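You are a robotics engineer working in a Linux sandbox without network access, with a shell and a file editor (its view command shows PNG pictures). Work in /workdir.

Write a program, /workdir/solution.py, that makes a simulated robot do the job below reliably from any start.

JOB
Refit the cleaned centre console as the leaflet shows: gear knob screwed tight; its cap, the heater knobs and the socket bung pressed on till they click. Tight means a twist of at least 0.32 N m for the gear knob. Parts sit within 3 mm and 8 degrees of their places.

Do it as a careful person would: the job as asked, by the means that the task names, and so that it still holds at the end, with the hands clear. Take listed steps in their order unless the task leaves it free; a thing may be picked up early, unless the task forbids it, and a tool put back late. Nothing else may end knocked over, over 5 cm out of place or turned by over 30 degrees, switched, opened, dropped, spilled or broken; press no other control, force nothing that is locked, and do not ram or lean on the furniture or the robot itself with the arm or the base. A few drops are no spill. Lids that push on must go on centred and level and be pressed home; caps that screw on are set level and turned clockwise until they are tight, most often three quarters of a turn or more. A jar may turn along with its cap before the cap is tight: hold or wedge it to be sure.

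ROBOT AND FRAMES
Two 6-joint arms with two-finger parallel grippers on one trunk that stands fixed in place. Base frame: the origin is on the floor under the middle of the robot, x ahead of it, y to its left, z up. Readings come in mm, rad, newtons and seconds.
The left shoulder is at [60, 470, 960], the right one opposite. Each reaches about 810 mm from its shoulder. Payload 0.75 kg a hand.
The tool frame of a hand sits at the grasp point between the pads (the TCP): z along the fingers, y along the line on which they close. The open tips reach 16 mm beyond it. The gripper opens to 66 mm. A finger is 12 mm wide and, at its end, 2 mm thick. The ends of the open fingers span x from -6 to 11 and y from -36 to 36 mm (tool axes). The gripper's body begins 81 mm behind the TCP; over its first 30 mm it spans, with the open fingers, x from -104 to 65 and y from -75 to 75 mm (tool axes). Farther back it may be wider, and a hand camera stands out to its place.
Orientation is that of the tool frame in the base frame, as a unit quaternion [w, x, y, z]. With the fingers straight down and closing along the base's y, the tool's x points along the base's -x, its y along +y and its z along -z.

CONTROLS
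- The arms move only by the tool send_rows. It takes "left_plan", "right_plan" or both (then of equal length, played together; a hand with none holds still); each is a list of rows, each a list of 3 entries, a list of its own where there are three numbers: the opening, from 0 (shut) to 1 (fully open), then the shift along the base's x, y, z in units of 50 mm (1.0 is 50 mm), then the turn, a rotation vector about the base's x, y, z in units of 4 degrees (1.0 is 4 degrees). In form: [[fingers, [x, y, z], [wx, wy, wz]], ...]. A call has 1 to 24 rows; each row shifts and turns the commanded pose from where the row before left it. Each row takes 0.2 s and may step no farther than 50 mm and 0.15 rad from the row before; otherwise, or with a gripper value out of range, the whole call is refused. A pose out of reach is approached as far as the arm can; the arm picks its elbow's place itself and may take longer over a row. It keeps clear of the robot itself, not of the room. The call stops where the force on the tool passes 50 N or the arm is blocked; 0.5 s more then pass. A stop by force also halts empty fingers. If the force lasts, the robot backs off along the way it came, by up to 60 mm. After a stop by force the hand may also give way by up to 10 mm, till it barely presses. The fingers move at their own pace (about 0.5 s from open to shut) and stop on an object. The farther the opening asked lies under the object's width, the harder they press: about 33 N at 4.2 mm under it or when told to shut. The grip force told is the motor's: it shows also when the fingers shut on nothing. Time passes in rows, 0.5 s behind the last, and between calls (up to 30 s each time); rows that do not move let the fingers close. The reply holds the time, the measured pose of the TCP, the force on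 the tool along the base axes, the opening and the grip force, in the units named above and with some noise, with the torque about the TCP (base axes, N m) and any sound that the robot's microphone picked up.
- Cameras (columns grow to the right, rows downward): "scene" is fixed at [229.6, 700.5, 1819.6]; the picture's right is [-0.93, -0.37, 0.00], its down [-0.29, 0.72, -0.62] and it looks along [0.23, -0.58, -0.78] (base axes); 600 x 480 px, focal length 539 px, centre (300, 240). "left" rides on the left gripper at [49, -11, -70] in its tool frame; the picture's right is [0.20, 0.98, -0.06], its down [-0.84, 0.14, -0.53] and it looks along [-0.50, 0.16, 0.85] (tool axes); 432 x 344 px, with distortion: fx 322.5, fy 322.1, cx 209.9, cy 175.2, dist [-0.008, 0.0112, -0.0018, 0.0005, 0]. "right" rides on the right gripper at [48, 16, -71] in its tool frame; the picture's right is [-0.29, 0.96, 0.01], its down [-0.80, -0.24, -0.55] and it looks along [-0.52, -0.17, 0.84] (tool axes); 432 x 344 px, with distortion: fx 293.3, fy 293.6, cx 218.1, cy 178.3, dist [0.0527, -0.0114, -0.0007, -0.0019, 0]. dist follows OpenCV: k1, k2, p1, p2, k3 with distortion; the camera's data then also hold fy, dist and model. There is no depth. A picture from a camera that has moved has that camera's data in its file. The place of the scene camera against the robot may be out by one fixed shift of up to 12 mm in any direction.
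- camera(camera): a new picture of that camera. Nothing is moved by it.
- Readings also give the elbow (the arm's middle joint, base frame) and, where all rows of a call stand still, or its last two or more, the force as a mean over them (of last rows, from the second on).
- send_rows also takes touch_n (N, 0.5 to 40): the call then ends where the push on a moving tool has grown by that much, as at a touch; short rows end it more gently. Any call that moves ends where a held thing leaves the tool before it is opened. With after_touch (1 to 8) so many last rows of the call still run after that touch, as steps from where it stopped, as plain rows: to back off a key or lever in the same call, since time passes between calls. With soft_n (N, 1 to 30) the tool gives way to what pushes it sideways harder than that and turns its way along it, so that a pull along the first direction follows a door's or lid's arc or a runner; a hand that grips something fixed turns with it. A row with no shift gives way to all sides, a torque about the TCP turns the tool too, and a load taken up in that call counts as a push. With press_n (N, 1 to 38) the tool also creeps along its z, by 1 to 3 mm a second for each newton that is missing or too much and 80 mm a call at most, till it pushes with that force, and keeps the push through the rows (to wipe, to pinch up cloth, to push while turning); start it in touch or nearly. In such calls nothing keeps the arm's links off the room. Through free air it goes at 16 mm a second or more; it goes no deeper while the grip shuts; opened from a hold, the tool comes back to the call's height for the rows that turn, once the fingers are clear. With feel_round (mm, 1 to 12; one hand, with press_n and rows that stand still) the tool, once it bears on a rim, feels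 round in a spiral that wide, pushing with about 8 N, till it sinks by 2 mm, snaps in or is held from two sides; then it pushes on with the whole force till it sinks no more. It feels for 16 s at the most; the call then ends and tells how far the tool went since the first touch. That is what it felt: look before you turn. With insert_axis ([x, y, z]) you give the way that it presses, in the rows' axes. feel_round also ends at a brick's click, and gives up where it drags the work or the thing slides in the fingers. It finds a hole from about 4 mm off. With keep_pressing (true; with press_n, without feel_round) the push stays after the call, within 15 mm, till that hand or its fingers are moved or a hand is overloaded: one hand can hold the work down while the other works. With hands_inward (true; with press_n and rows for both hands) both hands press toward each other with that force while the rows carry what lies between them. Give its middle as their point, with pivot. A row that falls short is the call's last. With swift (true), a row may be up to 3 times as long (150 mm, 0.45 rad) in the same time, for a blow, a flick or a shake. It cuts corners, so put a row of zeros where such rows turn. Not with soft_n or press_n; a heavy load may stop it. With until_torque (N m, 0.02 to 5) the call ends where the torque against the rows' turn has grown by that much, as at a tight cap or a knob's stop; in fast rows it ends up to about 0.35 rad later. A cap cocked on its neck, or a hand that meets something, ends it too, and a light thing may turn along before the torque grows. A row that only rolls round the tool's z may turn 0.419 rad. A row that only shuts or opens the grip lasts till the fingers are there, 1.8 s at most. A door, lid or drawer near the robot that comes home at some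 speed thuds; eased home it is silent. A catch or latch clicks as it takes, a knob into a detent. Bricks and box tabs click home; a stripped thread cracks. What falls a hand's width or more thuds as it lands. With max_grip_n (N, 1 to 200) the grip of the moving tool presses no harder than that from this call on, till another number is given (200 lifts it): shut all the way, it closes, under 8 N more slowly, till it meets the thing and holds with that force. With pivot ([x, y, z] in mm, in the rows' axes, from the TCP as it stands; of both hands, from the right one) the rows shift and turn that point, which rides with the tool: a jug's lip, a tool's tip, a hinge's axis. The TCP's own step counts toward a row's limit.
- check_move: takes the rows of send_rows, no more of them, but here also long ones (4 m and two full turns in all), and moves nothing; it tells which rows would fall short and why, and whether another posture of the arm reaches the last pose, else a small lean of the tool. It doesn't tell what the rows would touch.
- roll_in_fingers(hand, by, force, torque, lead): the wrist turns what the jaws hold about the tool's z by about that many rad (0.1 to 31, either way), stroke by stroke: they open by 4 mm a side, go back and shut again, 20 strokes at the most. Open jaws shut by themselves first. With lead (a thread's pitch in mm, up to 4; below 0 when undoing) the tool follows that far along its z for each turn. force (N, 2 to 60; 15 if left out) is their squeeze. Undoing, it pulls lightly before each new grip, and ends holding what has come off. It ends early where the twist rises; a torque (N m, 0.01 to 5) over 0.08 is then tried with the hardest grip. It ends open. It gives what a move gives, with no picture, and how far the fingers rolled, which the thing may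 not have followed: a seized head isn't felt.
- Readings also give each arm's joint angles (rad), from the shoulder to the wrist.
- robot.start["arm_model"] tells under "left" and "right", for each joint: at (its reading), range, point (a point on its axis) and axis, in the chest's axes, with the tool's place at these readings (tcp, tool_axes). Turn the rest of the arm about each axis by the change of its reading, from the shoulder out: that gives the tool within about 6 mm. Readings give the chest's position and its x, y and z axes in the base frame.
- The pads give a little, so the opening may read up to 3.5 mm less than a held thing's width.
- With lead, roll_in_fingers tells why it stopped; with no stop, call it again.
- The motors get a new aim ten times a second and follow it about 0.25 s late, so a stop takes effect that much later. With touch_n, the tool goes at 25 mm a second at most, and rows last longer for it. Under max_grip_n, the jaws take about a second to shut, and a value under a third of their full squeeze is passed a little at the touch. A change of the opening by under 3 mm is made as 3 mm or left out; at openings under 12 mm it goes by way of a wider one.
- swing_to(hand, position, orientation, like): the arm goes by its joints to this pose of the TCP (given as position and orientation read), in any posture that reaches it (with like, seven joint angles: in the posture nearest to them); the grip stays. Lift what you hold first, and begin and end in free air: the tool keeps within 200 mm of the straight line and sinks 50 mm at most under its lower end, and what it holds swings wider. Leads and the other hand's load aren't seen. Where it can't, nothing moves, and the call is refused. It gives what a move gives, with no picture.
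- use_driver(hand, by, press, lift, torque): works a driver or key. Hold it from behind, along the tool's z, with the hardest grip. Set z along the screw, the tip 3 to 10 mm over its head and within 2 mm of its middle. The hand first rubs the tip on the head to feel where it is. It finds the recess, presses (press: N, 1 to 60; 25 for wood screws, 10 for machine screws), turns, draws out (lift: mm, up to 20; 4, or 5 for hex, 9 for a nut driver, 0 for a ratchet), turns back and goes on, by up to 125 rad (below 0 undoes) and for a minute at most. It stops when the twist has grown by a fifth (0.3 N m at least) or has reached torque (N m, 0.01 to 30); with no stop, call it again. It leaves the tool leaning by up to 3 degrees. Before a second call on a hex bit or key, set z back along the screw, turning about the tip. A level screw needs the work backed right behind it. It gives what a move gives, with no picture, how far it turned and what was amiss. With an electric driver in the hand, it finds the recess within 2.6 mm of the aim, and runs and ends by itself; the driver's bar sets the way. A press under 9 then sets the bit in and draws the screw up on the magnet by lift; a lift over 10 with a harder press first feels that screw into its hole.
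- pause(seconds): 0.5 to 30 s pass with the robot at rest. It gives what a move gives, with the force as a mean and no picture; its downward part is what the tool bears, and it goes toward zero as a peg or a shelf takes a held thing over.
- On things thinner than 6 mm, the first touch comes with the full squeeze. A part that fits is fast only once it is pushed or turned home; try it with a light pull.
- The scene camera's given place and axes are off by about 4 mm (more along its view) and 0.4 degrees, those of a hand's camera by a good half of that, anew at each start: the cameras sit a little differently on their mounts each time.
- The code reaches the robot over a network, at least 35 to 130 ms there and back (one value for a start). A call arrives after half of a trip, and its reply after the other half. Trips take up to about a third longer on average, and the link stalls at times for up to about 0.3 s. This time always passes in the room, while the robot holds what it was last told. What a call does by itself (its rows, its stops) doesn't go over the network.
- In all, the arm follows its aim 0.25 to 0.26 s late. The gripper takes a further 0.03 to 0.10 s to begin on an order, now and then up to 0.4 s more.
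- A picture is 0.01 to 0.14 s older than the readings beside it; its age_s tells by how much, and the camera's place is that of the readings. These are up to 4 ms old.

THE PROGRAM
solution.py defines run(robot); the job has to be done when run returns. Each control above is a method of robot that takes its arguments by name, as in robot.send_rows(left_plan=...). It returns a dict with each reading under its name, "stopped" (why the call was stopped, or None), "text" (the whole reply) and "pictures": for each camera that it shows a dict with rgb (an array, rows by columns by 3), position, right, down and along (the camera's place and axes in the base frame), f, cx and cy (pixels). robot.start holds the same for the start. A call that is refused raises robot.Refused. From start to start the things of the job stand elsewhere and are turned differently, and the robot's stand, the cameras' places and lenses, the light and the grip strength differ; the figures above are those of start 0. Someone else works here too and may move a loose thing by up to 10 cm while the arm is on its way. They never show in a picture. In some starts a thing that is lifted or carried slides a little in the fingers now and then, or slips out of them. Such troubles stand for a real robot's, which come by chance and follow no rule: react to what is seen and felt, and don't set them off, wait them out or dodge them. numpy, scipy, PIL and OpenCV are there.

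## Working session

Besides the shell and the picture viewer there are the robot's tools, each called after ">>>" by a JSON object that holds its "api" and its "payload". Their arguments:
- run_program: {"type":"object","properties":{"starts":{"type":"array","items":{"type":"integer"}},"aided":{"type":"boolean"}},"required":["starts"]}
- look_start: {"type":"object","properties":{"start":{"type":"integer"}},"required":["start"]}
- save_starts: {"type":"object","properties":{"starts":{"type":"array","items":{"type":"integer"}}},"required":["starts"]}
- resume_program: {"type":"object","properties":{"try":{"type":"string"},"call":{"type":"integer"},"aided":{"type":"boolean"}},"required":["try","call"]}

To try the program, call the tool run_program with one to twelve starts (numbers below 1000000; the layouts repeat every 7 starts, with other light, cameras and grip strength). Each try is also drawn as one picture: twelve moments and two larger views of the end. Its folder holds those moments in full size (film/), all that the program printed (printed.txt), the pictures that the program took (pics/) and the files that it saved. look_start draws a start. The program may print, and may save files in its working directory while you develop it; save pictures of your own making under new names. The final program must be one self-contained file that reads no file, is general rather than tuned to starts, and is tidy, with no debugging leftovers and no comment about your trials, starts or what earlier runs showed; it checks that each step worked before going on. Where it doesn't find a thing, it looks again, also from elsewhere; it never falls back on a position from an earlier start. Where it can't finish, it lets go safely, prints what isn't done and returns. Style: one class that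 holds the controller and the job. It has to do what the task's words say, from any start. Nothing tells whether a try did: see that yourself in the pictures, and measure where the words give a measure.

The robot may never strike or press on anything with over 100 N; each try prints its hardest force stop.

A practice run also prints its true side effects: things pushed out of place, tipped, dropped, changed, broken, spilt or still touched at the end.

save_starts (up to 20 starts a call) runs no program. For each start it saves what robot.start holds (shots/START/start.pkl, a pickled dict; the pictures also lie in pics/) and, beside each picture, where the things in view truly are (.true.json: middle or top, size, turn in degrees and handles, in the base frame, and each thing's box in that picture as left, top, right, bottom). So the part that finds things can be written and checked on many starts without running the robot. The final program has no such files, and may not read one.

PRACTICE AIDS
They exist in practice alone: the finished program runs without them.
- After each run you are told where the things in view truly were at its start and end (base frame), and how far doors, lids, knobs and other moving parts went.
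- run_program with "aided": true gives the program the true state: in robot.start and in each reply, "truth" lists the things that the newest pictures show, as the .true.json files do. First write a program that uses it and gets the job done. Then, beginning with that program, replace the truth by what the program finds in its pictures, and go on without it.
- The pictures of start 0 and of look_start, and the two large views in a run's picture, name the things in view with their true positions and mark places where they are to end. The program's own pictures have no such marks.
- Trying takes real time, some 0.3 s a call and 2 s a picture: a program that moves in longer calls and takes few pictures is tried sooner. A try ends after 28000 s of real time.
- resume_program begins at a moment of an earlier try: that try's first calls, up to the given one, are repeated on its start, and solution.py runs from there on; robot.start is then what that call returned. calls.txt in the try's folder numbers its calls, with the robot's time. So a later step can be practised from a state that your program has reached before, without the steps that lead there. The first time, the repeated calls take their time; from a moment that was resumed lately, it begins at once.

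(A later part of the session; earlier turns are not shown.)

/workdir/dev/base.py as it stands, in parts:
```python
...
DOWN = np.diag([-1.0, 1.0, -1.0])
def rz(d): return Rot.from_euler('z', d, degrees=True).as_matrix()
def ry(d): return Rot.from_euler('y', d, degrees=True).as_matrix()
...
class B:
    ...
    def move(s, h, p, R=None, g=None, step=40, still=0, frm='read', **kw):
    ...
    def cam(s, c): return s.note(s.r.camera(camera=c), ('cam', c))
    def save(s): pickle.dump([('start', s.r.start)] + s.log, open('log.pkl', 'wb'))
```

>>> {"api": "run_program", "payload": {"starts": [0], "aided": true}}

```text
start 0: the program ran to its end; ended at 9 s after 15 calls; force stops 0; side effects: none; picture: runs/003_start0/film.png
truly, at the start (base frame, mm): centre console middle [547.0, -69.0, 805.0], turned -80.0 degrees; red switch middle [545.0, 271.0, 755.0], turned -105.0 degrees; blue switch middle [446.0, 196.0, 755.0], turned -82.0 degrees; yellow switch middle [451.0, 373.0, 755.0], turned -102.0 degrees; orange switch middle [515.0, 212.0, 755.0], turned -132.0 degrees; green switch middle [519.0, 332.0, 755.0], turned -91.0 degrees; white switch middle [487.0, 259.0, 755.0], turned -85.0 degrees; cup liner middle [488.0, -359.0, 767.0], turned -78.0 degrees; cup liner middle [411.0, -478.0, 767.0], turned -82.0 degrees; coin holder middle [539.0, -497.0, 757.0], turned -74.0 degrees; gear gaiter middle [605.0, -371.0, 771.0], turned -100.0 degrees; gaiter collar middle [746.0, 319.0, 747.0], turned -89.0 degrees; gear knob middle [731.0, -341.0, 766.0], turned -93.0 degrees; knob cap middle [705.0, -502.0, 749.0], turned -100.0 degrees; heater knob middle [642.0, 216.0, 752.0], turned -97.0 degrees; heater knob middle [620.0, 314.0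, 752.0], turned -83.0 degrees
truly, at the end (base frame, mm): centre console middle [547.0, -69.0, 805.0], turned -80.0 degrees; red switch middle [545.0, 271.0, 755.0], turned -105.0 degrees; blue switch middle [446.0, 196.0, 755.0], turned -82.0 degrees; yellow switch middle [451.0, 373.0, 755.0], turned -102.0 degrees; orange switch middle [515.0, 212.0, 755.0], turned -132.0 degrees; green switch middle [519.0, 332.0, 755.0], turned -91.0 degrees; white switch middle [487.0, 259.0, 755.0], turned -85.0 degrees; cup liner middle [488.0, -359.0, 767.0], turned -78.0 degrees; cup liner middle [411.0, -478.0, 767.0], turned -82.0 degrees; coin holder middle [539.0, -497.0, 757.0], turned -74.0 degrees; gear gaiter middle [605.0, -371.0, 771.0], turned -100.0 degrees; gaiter collar middle [746.0, 319.0, 747.0], turned -89.0 degrees; gear knob middle [731.0, -341.0, 766.0], turned -93.0 degrees; knob cap middle [705.0, -502.0, 749.0], turned -100.0 degrees; heater knob middle [642.0, 216.0, 752.0], turned -97.0 degrees; heater knob middle [620.0, 314.0, 752.0], turned -83.0 degrees
right cmd [ 480 -100 1020] err [-4.6 -0.2 -3.9] [-0.67  1.03  0.99] F [-7.0, -9.1, -2.9] gap 66.0 []
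clock: 1.6
left_position: [327.1, 716.9, 1073.9]
left_orientation: [-0.011, 0.0, 1.0, -0.009]
left_force: [-2.4, -2.5, -2.9]
left_ft_torque: [0.0, -0.08, -0.02]
left_finger_gap: 66.0
left_grip_force: 0.1
left_joint angles: [-0.744, 0.035, 0.0, 1.484, -0.003, 1.653, -0.745]
left_elbow: [110.9, 516.8, 1257.9]
right_position: [475.4, -100.2, 1016.1]
right_orientation: [0.292, -0.01, 0.956, -0.003]
right_force: [-7.0, -9.1, -2.9]
right_ft_torque: [-0.08, 0.1, 0.03]
right_finger_gap: 66.0
right_grip_force: 0.0
right_joint angles: [0.883, 0.433, 0.0, 1.223, -0.496, 1.133, 0.993]
right_elbow: [173.9, -331.1, 1206.9]
right joints allow a turn about the tool's z of: [1.92, -4.014]
chest position: [-0.1, 0.1, 960.1]
chest axes: [[1.0, 0.0, 0.0], [0.0, 1.0, 0.0], [0.0, 0.0, 1.0]]
taken
dict_keys(['stopped', 'text', 'taken', 'truth', 'pictures'])
right cmd [ 600 -100  980] err [-2.9 -3.  -6.5] [-0.39  0.81  0.48] F [-14.9, -13.2, -3.7] gap 66.0 []
right cmd [ 700 -130  960] err [-74.3  17.1   6.5] [-0.17 -3.35  0.19] F [-10.7, -8.3, -1.2] gap 66.0 []
right cmd [700 -20 960] err [-73.9 -92.4   6.9] [-0.06 -3.24  0.22] F [-7.0, -6.0, 0.0] gap 66.0 []
right cmd [700  80 960] err [ -74.3 -191.9    7. ] [ 0.05 -3.1   0.25] F [-5.8, -5.6, 1.0] gap 66.0 []
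right cmd [700  80 900] err [ -76.6 -192.6   -9.9] [-0.68 -1.94  0.77] F [19.8, 15.2, -0.8] gap 66.0 []
right cmd [ 700 -130  900] err [ -75.7 -190.    -2. ] [ 0.27 -2.16  0.31] F [12.9, 3.9, -2.1] gap 66.0 []
```

```bash
cd /workdir; ls runs/003_start0 runs/003_start0/pics; cat runs/003_start0/calls.txt | cut -c1-250; cat > dev/mont.py <<'EOF'
import sys, numpy as np, cv2
def mont(ims, out, cols=3, scale=1.0, rot=False, labels=None):
    L=[]
    for i,im in enumerate(ims):
        if isinstance(im,str): im=cv2.imread(im)[:,:,::-1]
        if im.ndim==2: im=np.dstack([im]*3)
        im=np.clip(im,0,255).astype(np.uint8)
        if rot: im=im[::-1,::-1]
        im=np.ascontiguousarray(cv2.resize(np.ascontiguousarray(im),None,fx=scale,fy=scale,interpolation=cv2.INTER_CUBIC if scale>1 else cv2.INTER_AREA))
        if labels is not None: cv2.putText(im,str(labels[i]),(4,14),0,0.5,(255,255,0),1)
        L.append(im)
    h=max(i.shape[0] for i in L); w=max(i.shape[1] for i in L)
    rows=(len(L)+cols-1)//cols
    M=np.zeros((rows*h,min(cols,len(L))*w,3),np.uint8)
    for k,i in enumerate(L): M[k//cols*h:k//cols*h+i.shape[0],k%cols*w:k%cols*w+i.shape[1]]=i
    cv2.imwrite(out,M[:,:,::-1])
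if __name__=='__main__':
    mont(sys.argv[5:],sys.argv[1],int(sys.argv[2]),float(sys.argv[3]),int(sys.argv[4]),[a.split('/')[-1][:-4] for a in sys.argv[5:]])
EOF
python3 -c "
import pickle
L=pickle.load(open('runs/003_start0/log.pkl','rb'))
for t,r in L[5:8]: print(t[:2], r['text'][-700:], r.keys())
print([t['name'] for t in L[4][1]['truth']])
print(L[4][1]['truth'][0])
"; python3 dev/mont.py tmp/m.png 2 2 1 $(ls runs/003_start0/pics/*right.png | sed -n '2,7p' | sed -n '1p;2p;3p;6p')
```

```text
runs/003_start0:
calls.txt
film
film.png
log.pkl
pics
printed.txt
solution.py

runs/003_start0/pics:
000_left.json
000_left.png
000_right.json
000_right.png
000_scene.json
000_scene.png
002_right.json
002_right.png
004_right.json
004_right.png
006_right.json
006_right.png
008_right.json
008_right.png
011_right.json
011_right.png
013_right.json
013_right.png
015_right.json
015_right.png
016_scene.json
016_scene.png
1 1.6 s send_rows
2 1.6 s camera
3 3.0 s send_rows
4 3.1 s camera
5 3.9 s send_rows
6 3.9 s camera
7 4.7 s send_rows
8 4.8 s camera
9 5.5 s send_rows
10 5.6 s camera
11 6.6 s send_rows
12 6.7 s camera
13 8.4 s send_rows
14 8.5 s camera
15 8.6 s camera
('move', 'right') ft_joint angles: [-0.744, 0.035, 0.0, 1.484, -0.003, 1.653, -0.745]
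left_elbow: [110.9, 516.8, 1257.9]
right_position: [625.7, -112.9, 966.5]
right_orientation: [0.287, -0.002, 0.958, -0.001]
right_force: [-10.7, -8.3, -1.2]
right_ft_torque: [0.06, -0.06, -0.07]
right_finger_gap: 66.0
right_grip_force: 0.0
right_joint angles: [0.663, 1.019, 0.0, 0.325, -0.354, 1.335, 0.66]
right_elbow: [286.0, -292.9, 1066.0]
right hand out of reach, approached as far as the arm can: row 1 (row 1: the arm is stretched; short by 7.0 mm and 0.0 rad)
right joints allow a turn about the tool's z of: [2.443, -3.665]
chest position: [-0.1, 0.1, 960.1]
chest axes: [[1.0, 0.0, 0.0], [0.0, 1.0, 0.0], [0.0, 0.0, 1.0]] dict_keys(['stopped', 'text', 'clock', 'left_position', 'left_orientation', 'left_force', 'left_ft_torque', 'left_finger_gap', 'left_grip_force', 'left_joint angles', 'left_elbow', 'right_position', 'right_orientation', 'right_force', 'right_ft_torque', 'right_finger_gap', 'right_grip_force', 'right_joint angles', 'right_elbow', 'right hand out of reach, approached as far as the arm can', "right joints allow a turn about the tool's z of", 'chest position', 'chest axes', 'truth', 'pictures'])
('cam', 'right') taken dict_keys(['stopped', 'text', 'taken', 'truth', 'pictures'])
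('move', 'right') 
left_joint angles: [-0.744, 0.035, 0.0, 1.484, -0.003, 1.653, -0.745]
left_elbow: [110.9, 516.8, 1257.9]
right_position: [626.1, -112.4, 966.9]
right_orientation: [0.286, -0.002, 0.958, 0.0]
right_force: [-7.0, -6.0, 0.0]
right_ft_torque: [0.07, -0.12, -0.06]
right_finger_gap: 66.0
right_grip_force: 0.0
right_joint angles: [0.663, 1.047, 0.0, 0.269, -0.351, 1.361, 0.649]
right_elbow: [288.0, -291.9, 1058.0]
right hand out of reach, approached as far as the arm can: row 1 (row 1: the arm is stretched; short by 37.0 mm and 0.0 rad)
right joints allow a turn about the tool's z of: [2.443, -3.665]
chest position: [-0.1, 0.1, 960.1]
chest axes: [[1.0, 0.0, 0.0], [0.0, 1.0, 0.0], [0.0, 0.0, 1.0]] dict_keys(['stopped', 'text', 'clock', 'left_position', 'left_orientation', 'left_force', 'left_ft_torque', 'left_finger_gap', 'left_grip_force', 'left_joint angles', 'left_elbow', 'right_position', 'right_orientation', 'right_force', 'right_ft_torque', 'right_finger_gap', 'right_grip_force', 'right_joint angles', 'right_elbow', 'right hand out of reach, approached as far as the arm can', "right joints allow a turn about the tool's z of", 'chest position', 'chest axes', 'truth', 'pictures'])
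['centre console', 'red switch', 'blue switch', 'yellow switch', 'orange switch', 'green switch', 'white switch', 'cup liner', 'cup liner', 'coin holder', 'gear gaiter', 'gaiter collar', 'gear knob', 'knob cap', 'heater knob', 'heater knob']
{'name': 'centre console', 'centre': [547.0, -69.0, 805.0], 'size': [432.0, 173.0, 127.0], 'yaw': -80.0, 'tilt': 0, 'foot_top_z': [741.0, 869.0]}
```

View /workdir/tmp/m.png

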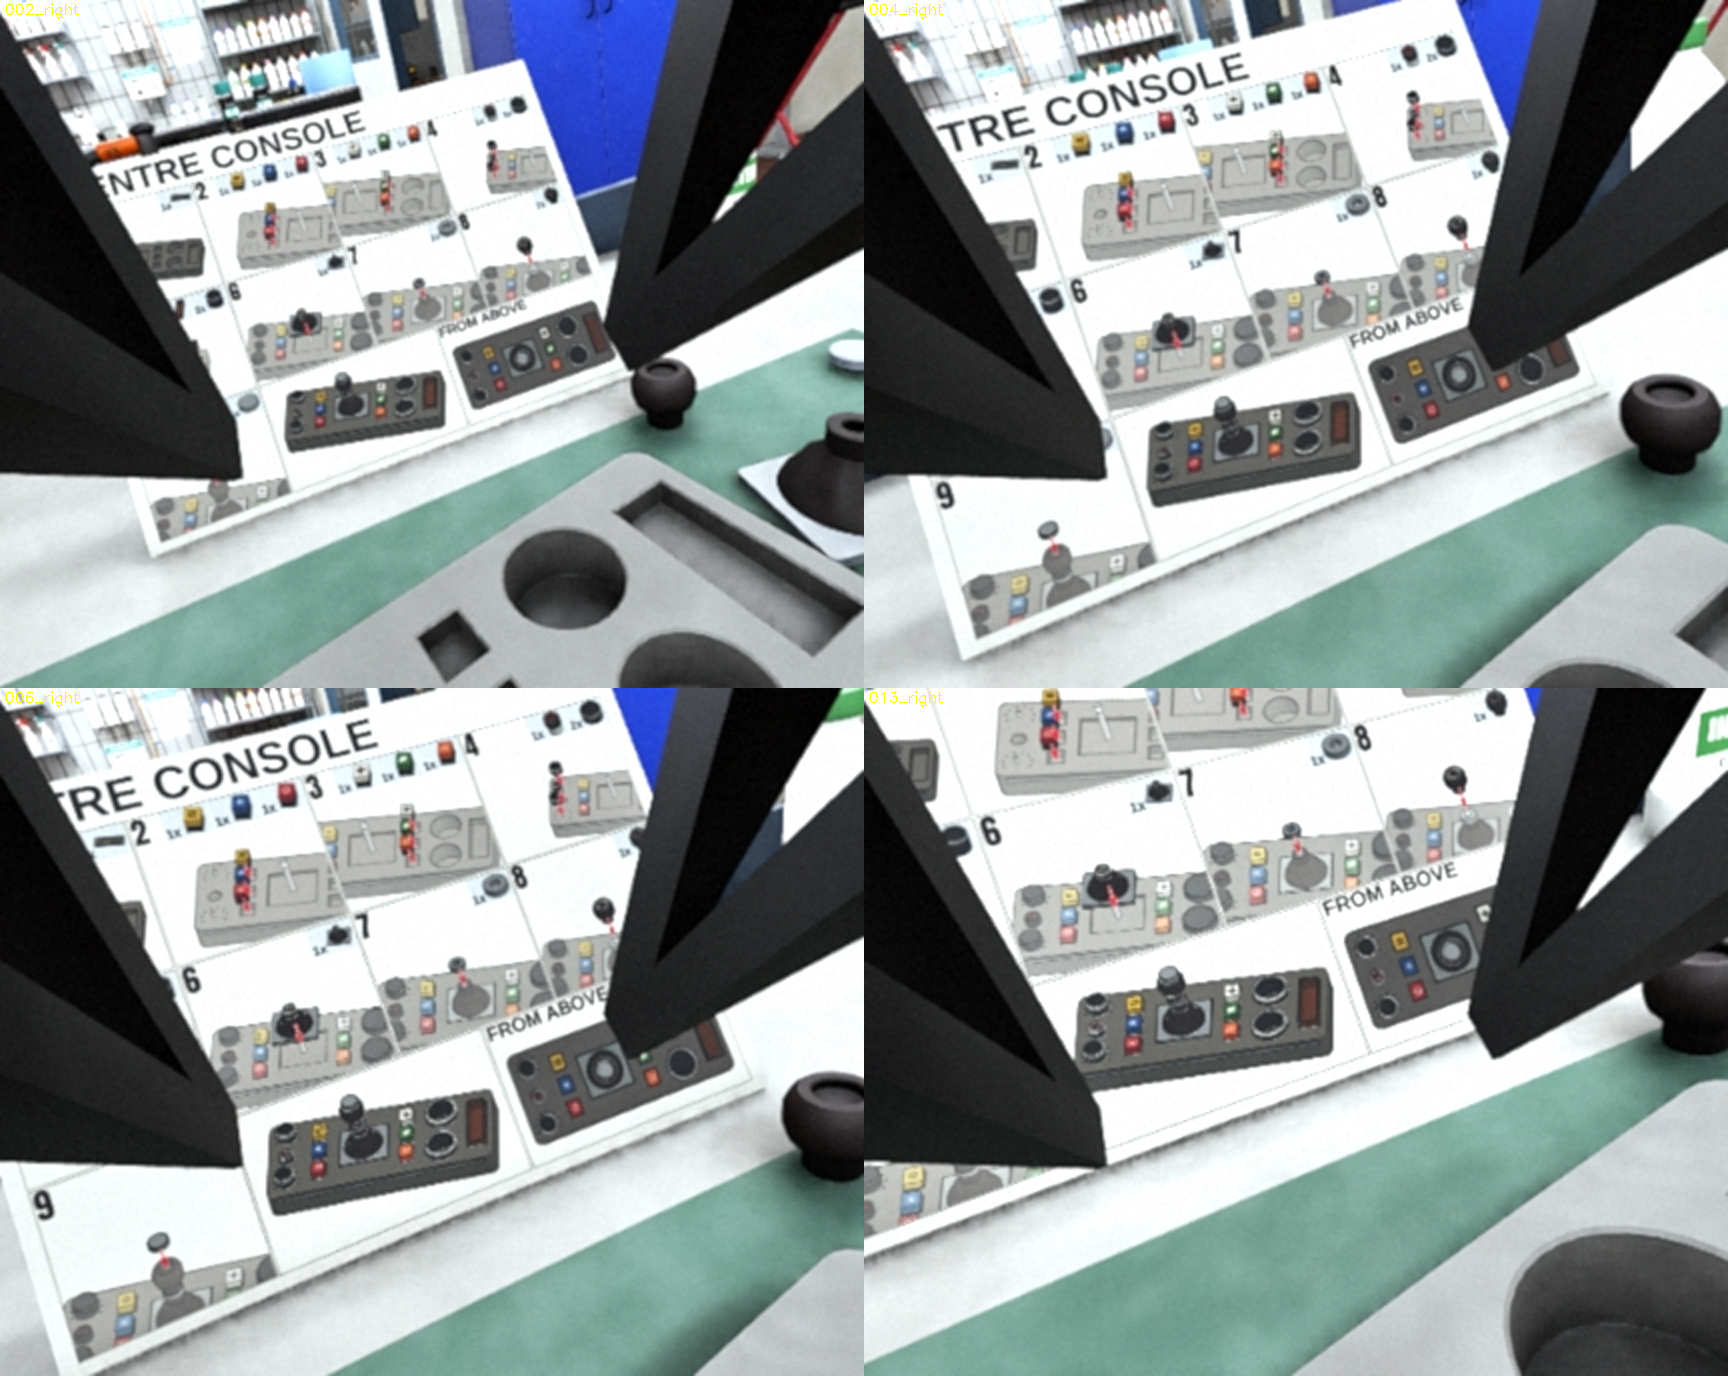

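```bash
cd /workdir; cat >> dev/base.py <<'EOF'
SH = {'left': np.array([60, 470, 960.]), 'right': np.array([60, -470, 960.])}
def reachR(h, p, roll=0, lim=585, tmin=0):
    d = np.array(p, float) - SH[h]; az = np.degrees(np.arctan2(d[1], d[0]))
    for t in range(tmin, 70):
        R = rz(az) @ ry(-t) @ rz(roll) @ DOWN
        if np.linalg.norm(d - 200 * R[:, 2]) < lim: return R
    raise ValueError(p)
EOF
cat dev/base.py > solution.py; cat >> solution.py <<'EOF'
def run(robot):
    b = B(robot)
    def view(h, p, roll=0, t=0):
        b.move(h, p, reachR(h, p, roll, tmin=t), still=2); b.cam(h)
    view('right', [420, -150, 960], 0, -15)
    view('right', [450, -230, 900], 0, -15)
    view('right', [500, -250, 860], 0, -10)
    view('right', [480, -150, 890], 0, 0)
    view('right', [490, -70, 900], 0, 0)
    view('right', [520, -330, 900], 40, 0)
    view('right', [570, -380, 830], 0, 0)
    view('right', [470, -365, 820], 0, 0)
    view('right', [520, -497, 810], 0, 0)
    view('right', [695, -502, 800], 0, 0)
    view('right', [700, -502, 775], 0, 0)
    b.move('right', [690, -502, 850])
    view('right', [715, -343, 820], 0, 0)
    b.move('right', [600, -400, 920])
    view('right', [600, -400, 920], 90, 20)
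    view('right', [700, -343, 830], 165, 20)
    view('right', [690, -502, 850], 165, 20)
    b.move('right', [450, -450, 950], reachR('right', [450, -450, 950], 80))
    b.move('right', [300, -500, 1000], DOWN)
    view('left', [420, 330, 950], 0, -15)
    view('left', [470, 300, 830], 0, -15)
    view('left', [610, 316, 790], 0, 0)
    view('left', [630, 220, 790], 0, 0)
    view('left', [730, 322, 790], 0, 0)
    view('left', [700, 230, 810], 0, 0)
    view('left', [500, 200, 900], -30, -10)
    view('left', [500, 150, 840], -30, -10)
    view('left', [465, 110, 830], 0, 0)
    view('left', [500, 50, 900], 0, 0)
    b.move('left', [450, 150, 900], reachR('left', [450, 150, 900]))
    p, R = b.cmd['left']
    for i in range(3): b.move('left', p)
    for ax in range(3):
        for s in [1]*8+[-1]*16+[1]*8:
            p = p + np.eye(3)[ax]*s; b.move('left', p)
    b.move('left', [300, 550, 1000], DOWN)
    b.cam('scene')
    b.save()
EOF
```

```text
(no output)
```

>>> {"api": "run_program", "payload": {"starts": [0], "aided": true}}

```text
start 0: the program ran to its end; ended at 140 s after 156 calls; force stops 0; side effects: none; picture: runs/004_start0/film.png
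truly, at the start (base frame, mm): centre console middle [547.0, -69.0, 805.0], turned -80.0 degrees; red switch middle [545.0, 271.0, 755.0], turned -105.0 degrees; blue switch middle [446.0, 196.0, 755.0], turned -82.0 degrees; yellow switch middle [451.0, 373.0, 755.0], turned -102.0 degrees; orange switch middle [515.0, 212.0, 755.0], turned -132.0 degrees; green switch middle [519.0, 332.0, 755.0], turned -91.0 degrees; white switch middle [487.0, 259.0, 755.0], turned -85.0 degrees; cup liner middle [488.0, -359.0, 767.0], turned -78.0 degrees; cup liner middle [411.0, -478.0, 767.0], turned -82.0 degrees; coin holder middle [539.0, -497.0, 757.0], turned -74.0 degrees; gear gaiter middle [605.0, -371.0, 771.0], turned -100.0 degrees; gaiter collar middle [746.0, 319.0, 747.0], turned -89.0 degrees; gear knob middle [731.0, -341.0, 766.0], turned -93.0 degrees; knob cap middle [705.0, -502.0, 749.0], turned -100.0 degrees; heater knob middle [642.0, 216.0, 752.0], turned -97.0 degrees; heater knob middle [620.0, 314.0, 752.0], turned -83.0 degrees
truly, at the end (base frame, mm): centre console middle [547.0, -69.0, 805.0], turned -80.0 degrees; red switch middle [545.0, 271.0, 755.0], turned -105.0 degrees; blue switch middle [446.0, 196.0, 755.0], turned -82.0 degrees; yellow switch middle [451.0, 373.0, 755.0], turned -102.0 degrees; orange switch middle [515.0, 212.0, 755.0], turned -132.0 degrees; green switch middle [519.0, 332.0, 755.0], turned -91.0 degrees; white switch middle [487.0, 259.0, 755.0], turned -85.0 degrees; cup liner middle [488.0, -359.0, 767.0], turned -78.0 degrees; cup liner middle [411.0, -478.0, 767.0], turned -82.0 degrees; coin holder middle [539.0, -497.0, 757.0], turned -74.0 degrees; gear gaiter middle [605.0, -371.0, 771.0],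 turned -100.0 degrees; gaiter collar middle [746.0, 319.0, 747.0], turned -89.0 degrees; gear knob middle [731.0, -341.0, 766.0], turned -93.0 degrees; knob cap middle [705.0, -502.0, 749.0], turned -100.0 degrees; heater knob middle [661.0, 230.0, 752.0], turned -98.0 degrees; heater knob middle [620.0, 314.0, 752.0], turned -83.0 degrees
ap 66.0 []
left cmd [450. 150. 907.] err [ -6.3   0.7 -15.5] [ 1.8   0.94 -0.15] F [0.2, -0.6, -4.3] gap 66.0 []
left cmd [450. 150. 906.] err [ -6.1   0.6 -14.4] [ 1.76  0.83 -0.15] F [4.4, -4.7, -3.0] gap 66.0 []
left cmd [450. 150. 905.] err [ -5.7   0.4 -13.5] [ 1.61  0.76 -0.15] F [5.1, -5.2, -2.8] gap 66.0 []
left cmd [450. 150. 904.] err [ -5.3   0.2 -12.4] [ 1.57  0.65 -0.15] F [6.2, -6.3, -1.2] gap 66.0 []
left cmd [450. 150. 903.] err [ -4.9  -0.2 -11.4] [ 1.39  0.48 -0.15] F [9.4, -7.8, -1.7] gap 66.0 []
left cmd [450. 150. 902.] err [ -4.4  -0.1 -10.5] [ 1.39  0.48 -0.15] F [6.8, -6.7, -1.5] gap 66.0 []
left cmd [450. 150. 901.] err [-4.1 -0.4 -9.5] [ 1.35  0.37 -0.15] F [6.2, -5.9, -0.6] gap 66.0 []
left cmd [450. 150. 900.] err [-3.6 -1.  -8.8] [ 1.31  0.26 -0.15] F [9.1, -9.1, -0.1] gap 66.0 []
left cmd [450. 150. 899.] err [-3.4 -1.1 -8.3] [ 1.16  0.19 -0.15] F [8.7, -7.8, 0.1] gap 66.0 []
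left cmd [450. 150. 898.] err [-3.8 -1.  -8.4] [ 1.13  0.08 -0.15] F [8.2, -8.8, 0.0] gap 66.0 []
left cmd [450. 150. 897.] err [-3.8 -0.6 -8.2] [ 1.16  0.19 -0.15] F [8.0, -7.7, 1.1] gap 66.0 []
left cmd [450. 150. 896.] err [-3.5 -0.9 -7.3] [ 1.09 -0.02 -0.15] F [5.1, -4.8, 0.2] gap 66.0 []
left cmd [450. 150. 895.] err [-3.5 -0.9 -6.3] [ 1.09 -0.02 -0.15] F [5.8, -5.4, -0.1] gap 66.0 []
left cmd [450. 150. 894.] err [-3.2 -1.5 -5.4] [ 0.94 -0.09 -0.25] F [3.9, -4.6, 0.7] gap 66.0 []
left cmd [450. 150. 893.] err [-3.2 -1.5 -4.4] [ 0.94 -0.09 -0.25] F [3.4, -5.1, 0.8] gap 66.0 []
left cmd [450. 150. 892.] err [-3.1 -1.5 -4.3] [ 0.94 -0.09 -0.25] F [6.4, -4.2, 1.3] gap 66.0 []
left cmd [450. 150. 893.] err [-3.1 -1.5 -5.3] [ 0.94 -0.09 -0.25] F [5.2, -5.1, 1.6] gap 66.0 []
left cmd [450. 150. 894.] err [-3.4 -1.3 -6.3] [ 0.94 -0.09 -0.25] F [0.8, -0.2, -0.3] gap 66.0 []
left cmd [450. 150. 895.] err [-3.5 -1.2 -7.3] [ 0.98  0.01 -0.25] F [5.8, -6.5, -0.1] gap 66.0 []
left cmd [450. 150. 896.] err [-3.6 -1.1 -8.3] [ 0.98  0.01 -0.25] F [7.9, -7.3, -1.1] gap 66.0 []
left cmd [450. 150. 897.] err [-4.6 -0.6 -9.1] [ 1.16  0.19 -0.15] F [2.1, -2.6, -0.9] gap 66.0 []
left cmd [450. 150. 898.] err [ -5.    0.1 -10.5] [ 1.35  0.37 -0.15] F [2.5, -1.9, -2.0] gap 66.0 []
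left cmd [450. 150. 899.] err [ -5.1   0.2 -11.5] [ 1.35  0.37 -0.15] F [3.7, -3.9, -1.7] gap 66.0 []
left cmd [450. 150. 900.] err [ -5.8   0.8 -12.3] [ 1.53  0.55 -0.15] F [0.3, -2.0, -3.6] gap 66.0 []
left cmd [ 300  550 1000] err [-2.3 -1.9 -1.9] [0.46 0.34 0.23] F [3.3, 1.0, 0.0] gap 66.0 []
```

```bash
cd /workdir; sed -e 's/ gap 66.0 \[\]//; s/  */ /g' runs/004_start0/printed.txt | head -66; python3 dev/mont.py tmp/m.png 4 1.1 1 $(ls runs/004_start0/pics/*right.png | tail -n +2); python3 dev/mont.py tmp/m2.png 3 1.4 1 $(ls runs/004_start0/pics/*left.png | tail -n +2)
```

```text
right cmd [ 420 -150 960] err [-3.2 0.9 -0.2] [ 0.15 1.15 -0.6 ] F [-13.0, -10.8, -3.7]
right cmd [ 450 -230 900] err [-3.6 -2.3 -8.3] [ 0.04 1.61 -0.42] F [12.1, 8.1, -1.4]
right cmd [ 500 -250 860] err [-6.4 -3.3 -1.6] [ 0.46 0.95 -0.3 ] F [-10.8, -6.0, 0.6]
right cmd [ 480 -150 890] err [ -5.5 -3.4 -11.5] [-0.41 2.28 -0.22] F [-4.3, -1.4, -3.7]
right cmd [490 -70 900] err [-4.8 -3.1 -4.8] [0.13 1.49 0.09] F [-13.3, -12.6, -1.5]
right cmd [ 520 -330 900] err [-2.2 -1.1 -9.7] [ 0.79 2.39 -0.57] F [12.1, 3.3, -1.8]
right cmd [ 570 -380 830] err [-7. 2. -2.7] [0.59 1.09 0.55] F [-11.6, -2.0, 1.7]
right cmd [ 470 -365 820] err [-4.1 -0.6 -7.6] [ 0.62 1.47 -0.23] F [10.2, 1.4, -2.9]
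right cmd [ 520 -497 810] err [-6.9 1.8 -0.3] [1.05 0.66 0.15] F [-10.8, 0.6, 0.9]
right cmd [ 695 -502 800] err [-6.5 -1.9 -6.6] [ 0.87 0.96 -0.01] F [-16.8, 0.7, 1.7]
right cmd [ 700 -502 775] err [-4.2 -1.8 -1.5] [ 1.01 0.29 -0. ] F [0.5, 0.0, 3.6]
right cmd [ 690 -502 850] err [ -6.1 -0.6 -19.7] [1.03 1.69 0.11] F [20.3, -1.7, -3.0]
right cmd [ 715 -343 820] err [-7.3 -1.2 -5.2] [0.79 1.3 0.28] F [-19.3, -3.9, 1.2]
right cmd [ 600 -400 920] err [-4.2 0.2 -8.8] [0.78 1.42 0.28] F [12.2, 1.0, -0.8]
right cmd [ 600 -400 920] err [-5. -3. -2.9] [ 0.55 2.59 -0.26] F [-11.2, -1.3, -0.9]
right cmd [ 700 -343 830] err [-6.8 -3.5 -5.2] [-1.33 2.45 -0.79] F [-19.4, -3.5, 1.2]
right cmd [ 690 -502 850] err [ -5.1 0.1 -19.8] [-0.54 3.69 -0.48] F [13.3, -0.6, -4.3]
right cmd [ 450 -450 950] err [ 0.1 -3.7 -2.3] [0.65 2.56 0.33] F [10.6, -0.1, 0.1]
right cmd [ 300 -500 1000] err [0.3 0.8 3.4] [1.03 0.11 0.8 ] F [6.5, -0.2, 2.4]
left cmd [420 330 950] err [-5. 2.9 -0.1] [0.86 0.16 0.1 ] F [-9.0, 4.5, -1.4]
left cmd [470 300 830] err [-5.2 4.6 0.5] [0.83 0.19 0.19] F [-9.7, 4.3, 2.4]
left cmd [610 316 790] err [-5.2 0.6 -4.9] [ 1.23 0.53 -0.12] F [-16.6, 4.3, 2.8]
left cmd [630 220 790] err [-6.7 2.1 -5.2] [1.24 0.54 0.14] F [-17.3, 7.0, 2.9]
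left cmd [730 322 790] err [-6.8 2. -9.6] [1.04 1.05 0.56] F [-13.9, 4.0, 2.9]
left cmd [700 230 810] err [ -9. 4.3 -26.5] [1.47 2.37 0.68] F [-1.0, -0.2, -5.1]
left cmd [500 200 900] err [ -1.4 1. -13.6] [0.88 0.53 0.53] F [16.5, -9.8, -0.7]
left cmd [500 150 840] err [-5. 1.6 -2.6] [ 0.47 -0.03 0.18] F [-13.5, 10.7, 0.2]
left cmd [465 110 830] err [ -3.5 4.2 -15.2] [ 1.73 0.69 -0.2 ] F [10.3, -8.9, -4.2]
left cmd [500 50 900] err [-1. 2.4 -6.1] [ 1.3 -0. 0.48] F [-14.3, 14.1, -2.3]
left cmd [450 150 900] err [ -1. -2.6 -12.3] [ 1.31 0.26 -0.04] F [10.8, -10.1, -1.5]
left cmd [450. 150. 900.] err [ -1.8 -1.6 -12.7] [ 1.35 0.37 -0.04] F [10.6, -10.0, -1.8]
left cmd [450. 150. 900.] err [ -1.8 -1.6 -12.7] [ 1.35 0.37 -0.04] F [11.4, -10.1, -2.1]
left cmd [450. 150. 900.] err [ -1.8 -1.6 -12.7] [ 1.35 0.37 -0.04] F [11.0, -9.8, -1.9]
left cmd [451. 150. 900.] err [ -2.8 -1.6 -12.7] [ 1.35 0.37 -0.04] F [11.1, -9.7, -1.5]
left cmd [452. 150. 900.] err [ -4.5 -1.2 -12.7] [ 1.53 0.55 -0.15] F [4.9, -4.8, -1.8]
left cmd [453. 150. 900.] err [ -5.5 -0.7 -12.7] [ 1.57 0.65 -0.15] F [1.9, -2.8, -2.8]
left cmd [454. 150. 900.] err [ -6.5 -0.7 -12.7] [ 1.57 0.65 -0.15] F [1.8, -2.5, -2.9]
left cmd [455. 150. 900.] err [ -6.7 0.7 -12.6] [ 1.61 0.76 -0.15] F [-2.8, 1.4, -3.9]
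left cmd [456. 150. 900.] err [ -7.7 0.7 -12.5] [ 1.61 0.76 -0.15] F [-4.1, 2.3, -4.5]
left cmd [457. 150. 900.] err [ -6.9 0.6 -10.8] [ 1.39 0.48 -0.15] F [-4.2, 2.2, -3.0]
left cmd [458. 150. 900.] err [-6.9 1.7 -9.9] [ 1.39 0.48 -0.15] F [-6.0, 3.2, -3.3]
left cmd [457. 150. 900.] err [-5.9 1.6 -9.9] [ 1.39 0.48 -0.15] F [-1.0, -0.3, -1.6]
left cmd [456. 150. 900.] err [-4.8 1.5 -9.9] [ 1.39 0.48 -0.15] F [1.4, -2.5, -1.3]
left cmd [455. 150. 900.] err [-3.7 1.4 -9.9] [ 1.39 0.48 -0.15] F [3.3, -3.8, -1.1]
left cmd [454. 150. 900.] err [-2.6 1.3 -9.9] [ 1.35 0.37 -0.15] F [6.1, -4.0, -1.7]
left cmd [453. 150. 900.] err [ -1.7 1.3 -10.7] [ 1.35 0.37 -0.15] F [10.6, -9.0, 0.1]
left cmd [452. 150. 900.] err [ -1.4 1.7 -12. ] [ 1.39 0.48 -0.04] F [12.3, -8.8, -0.4]
left cmd [451. 150. 900.] err [ -1.1 2.7 -11.6] [ 1.39 0.48 -0.04] F [12.1, -8.9, -1.1]
left cmd [450. 150. 900.] err [ -1.2 3.3 -11.6] [ 1.39 0.48 -0.04] F [11.9, -10.0, -1.9]
left cmd [449. 150. 900.] err [ -0.6 3.7 -11.7] [1.39 0.48 0.11] F [11.9, -8.6, -1.2]
left cmd [448. 150. 900.] err [ -0.5 4.5 -12. ] [1.39 0.48 0.11] F [11.8, -9.6, -0.9]
left cmd [447. 150. 900.] err [ 0. 3.9 -12.1] [1.39 0.48 0.11] F [11.9, -8.8, -1.3]
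left cmd [446. 150. 900.] err [ -1.2 4.1 -11.8] [1.35 0.37 0.22] F [12.5, -8.8, -1.9]
left cmd [445. 150. 900.] err [ -0.7 3.5 -11.2] [1.35 0.37 0.22] F [9.8, -7.8, -1.6]
left cmd [444. 150. 900.] err [ -0.2 2.7 -11.2] [1.35 0.37 0.22] F [10.1, -7.4, -1.7]
left cmd [443. 150. 900.] err [ -0.1 3.1 -10.9] [1.35 0.37 0.22] F [12.3, -8.6, -1.2]
left cmd [442. 150. 900.] err [ -0.8 2.7 -11.6] [1.35 0.37 0.22] F [12.4, -8.6, -1.9]
left cmd [443. 150. 900.] err [ -1.9 2.8 -11.6] [1.35 0.37 0.22] F [10.1, -8.0, -1.9]
left cmd [444. 150. 900.] err [ -3.2 3. -11.6] [1.39 0.48 0.22] F [2.2, -2.5, -3.1]
left cmd [445. 150. 900.] err [ -4.9 3.2 -11.3] [1.57 0.65 0.11] F [-1.7, 1.3, -4.2]
left cmd [446. 150. 900.] err [ -5.9 3.2 -11.3] [1.57 0.65 0.11] F [-1.1, 2.0, -4.0]
left cmd [447. 150. 900.] err [ -5.9 2.6 -10.3] [1.39 0.48 0.11] F [-4.1, 3.9, -3.2]
left cmd [448. 150. 900.] err [-5.8 1.5 -8.2] [1.31 0.26 0.11] F [-5.8, 5.4, -3.2]
left cmd [449. 150. 900.] err [-6.4 1.3 -7.4] [1.31 0.26 0.11] F [-7.4, 5.4, -1.5]
left cmd [450. 150. 900.] err [-6.4 0.5 -5.5] [ 1.13 0.08 -0.15] F [-8.4, 6.8, -1.0]
left cmd [450. 151. 900.] err [-6. -0.3 -5.1] [ 1.13 0.08 -0.15] F [-5.4, 2.8, -0.3]
```

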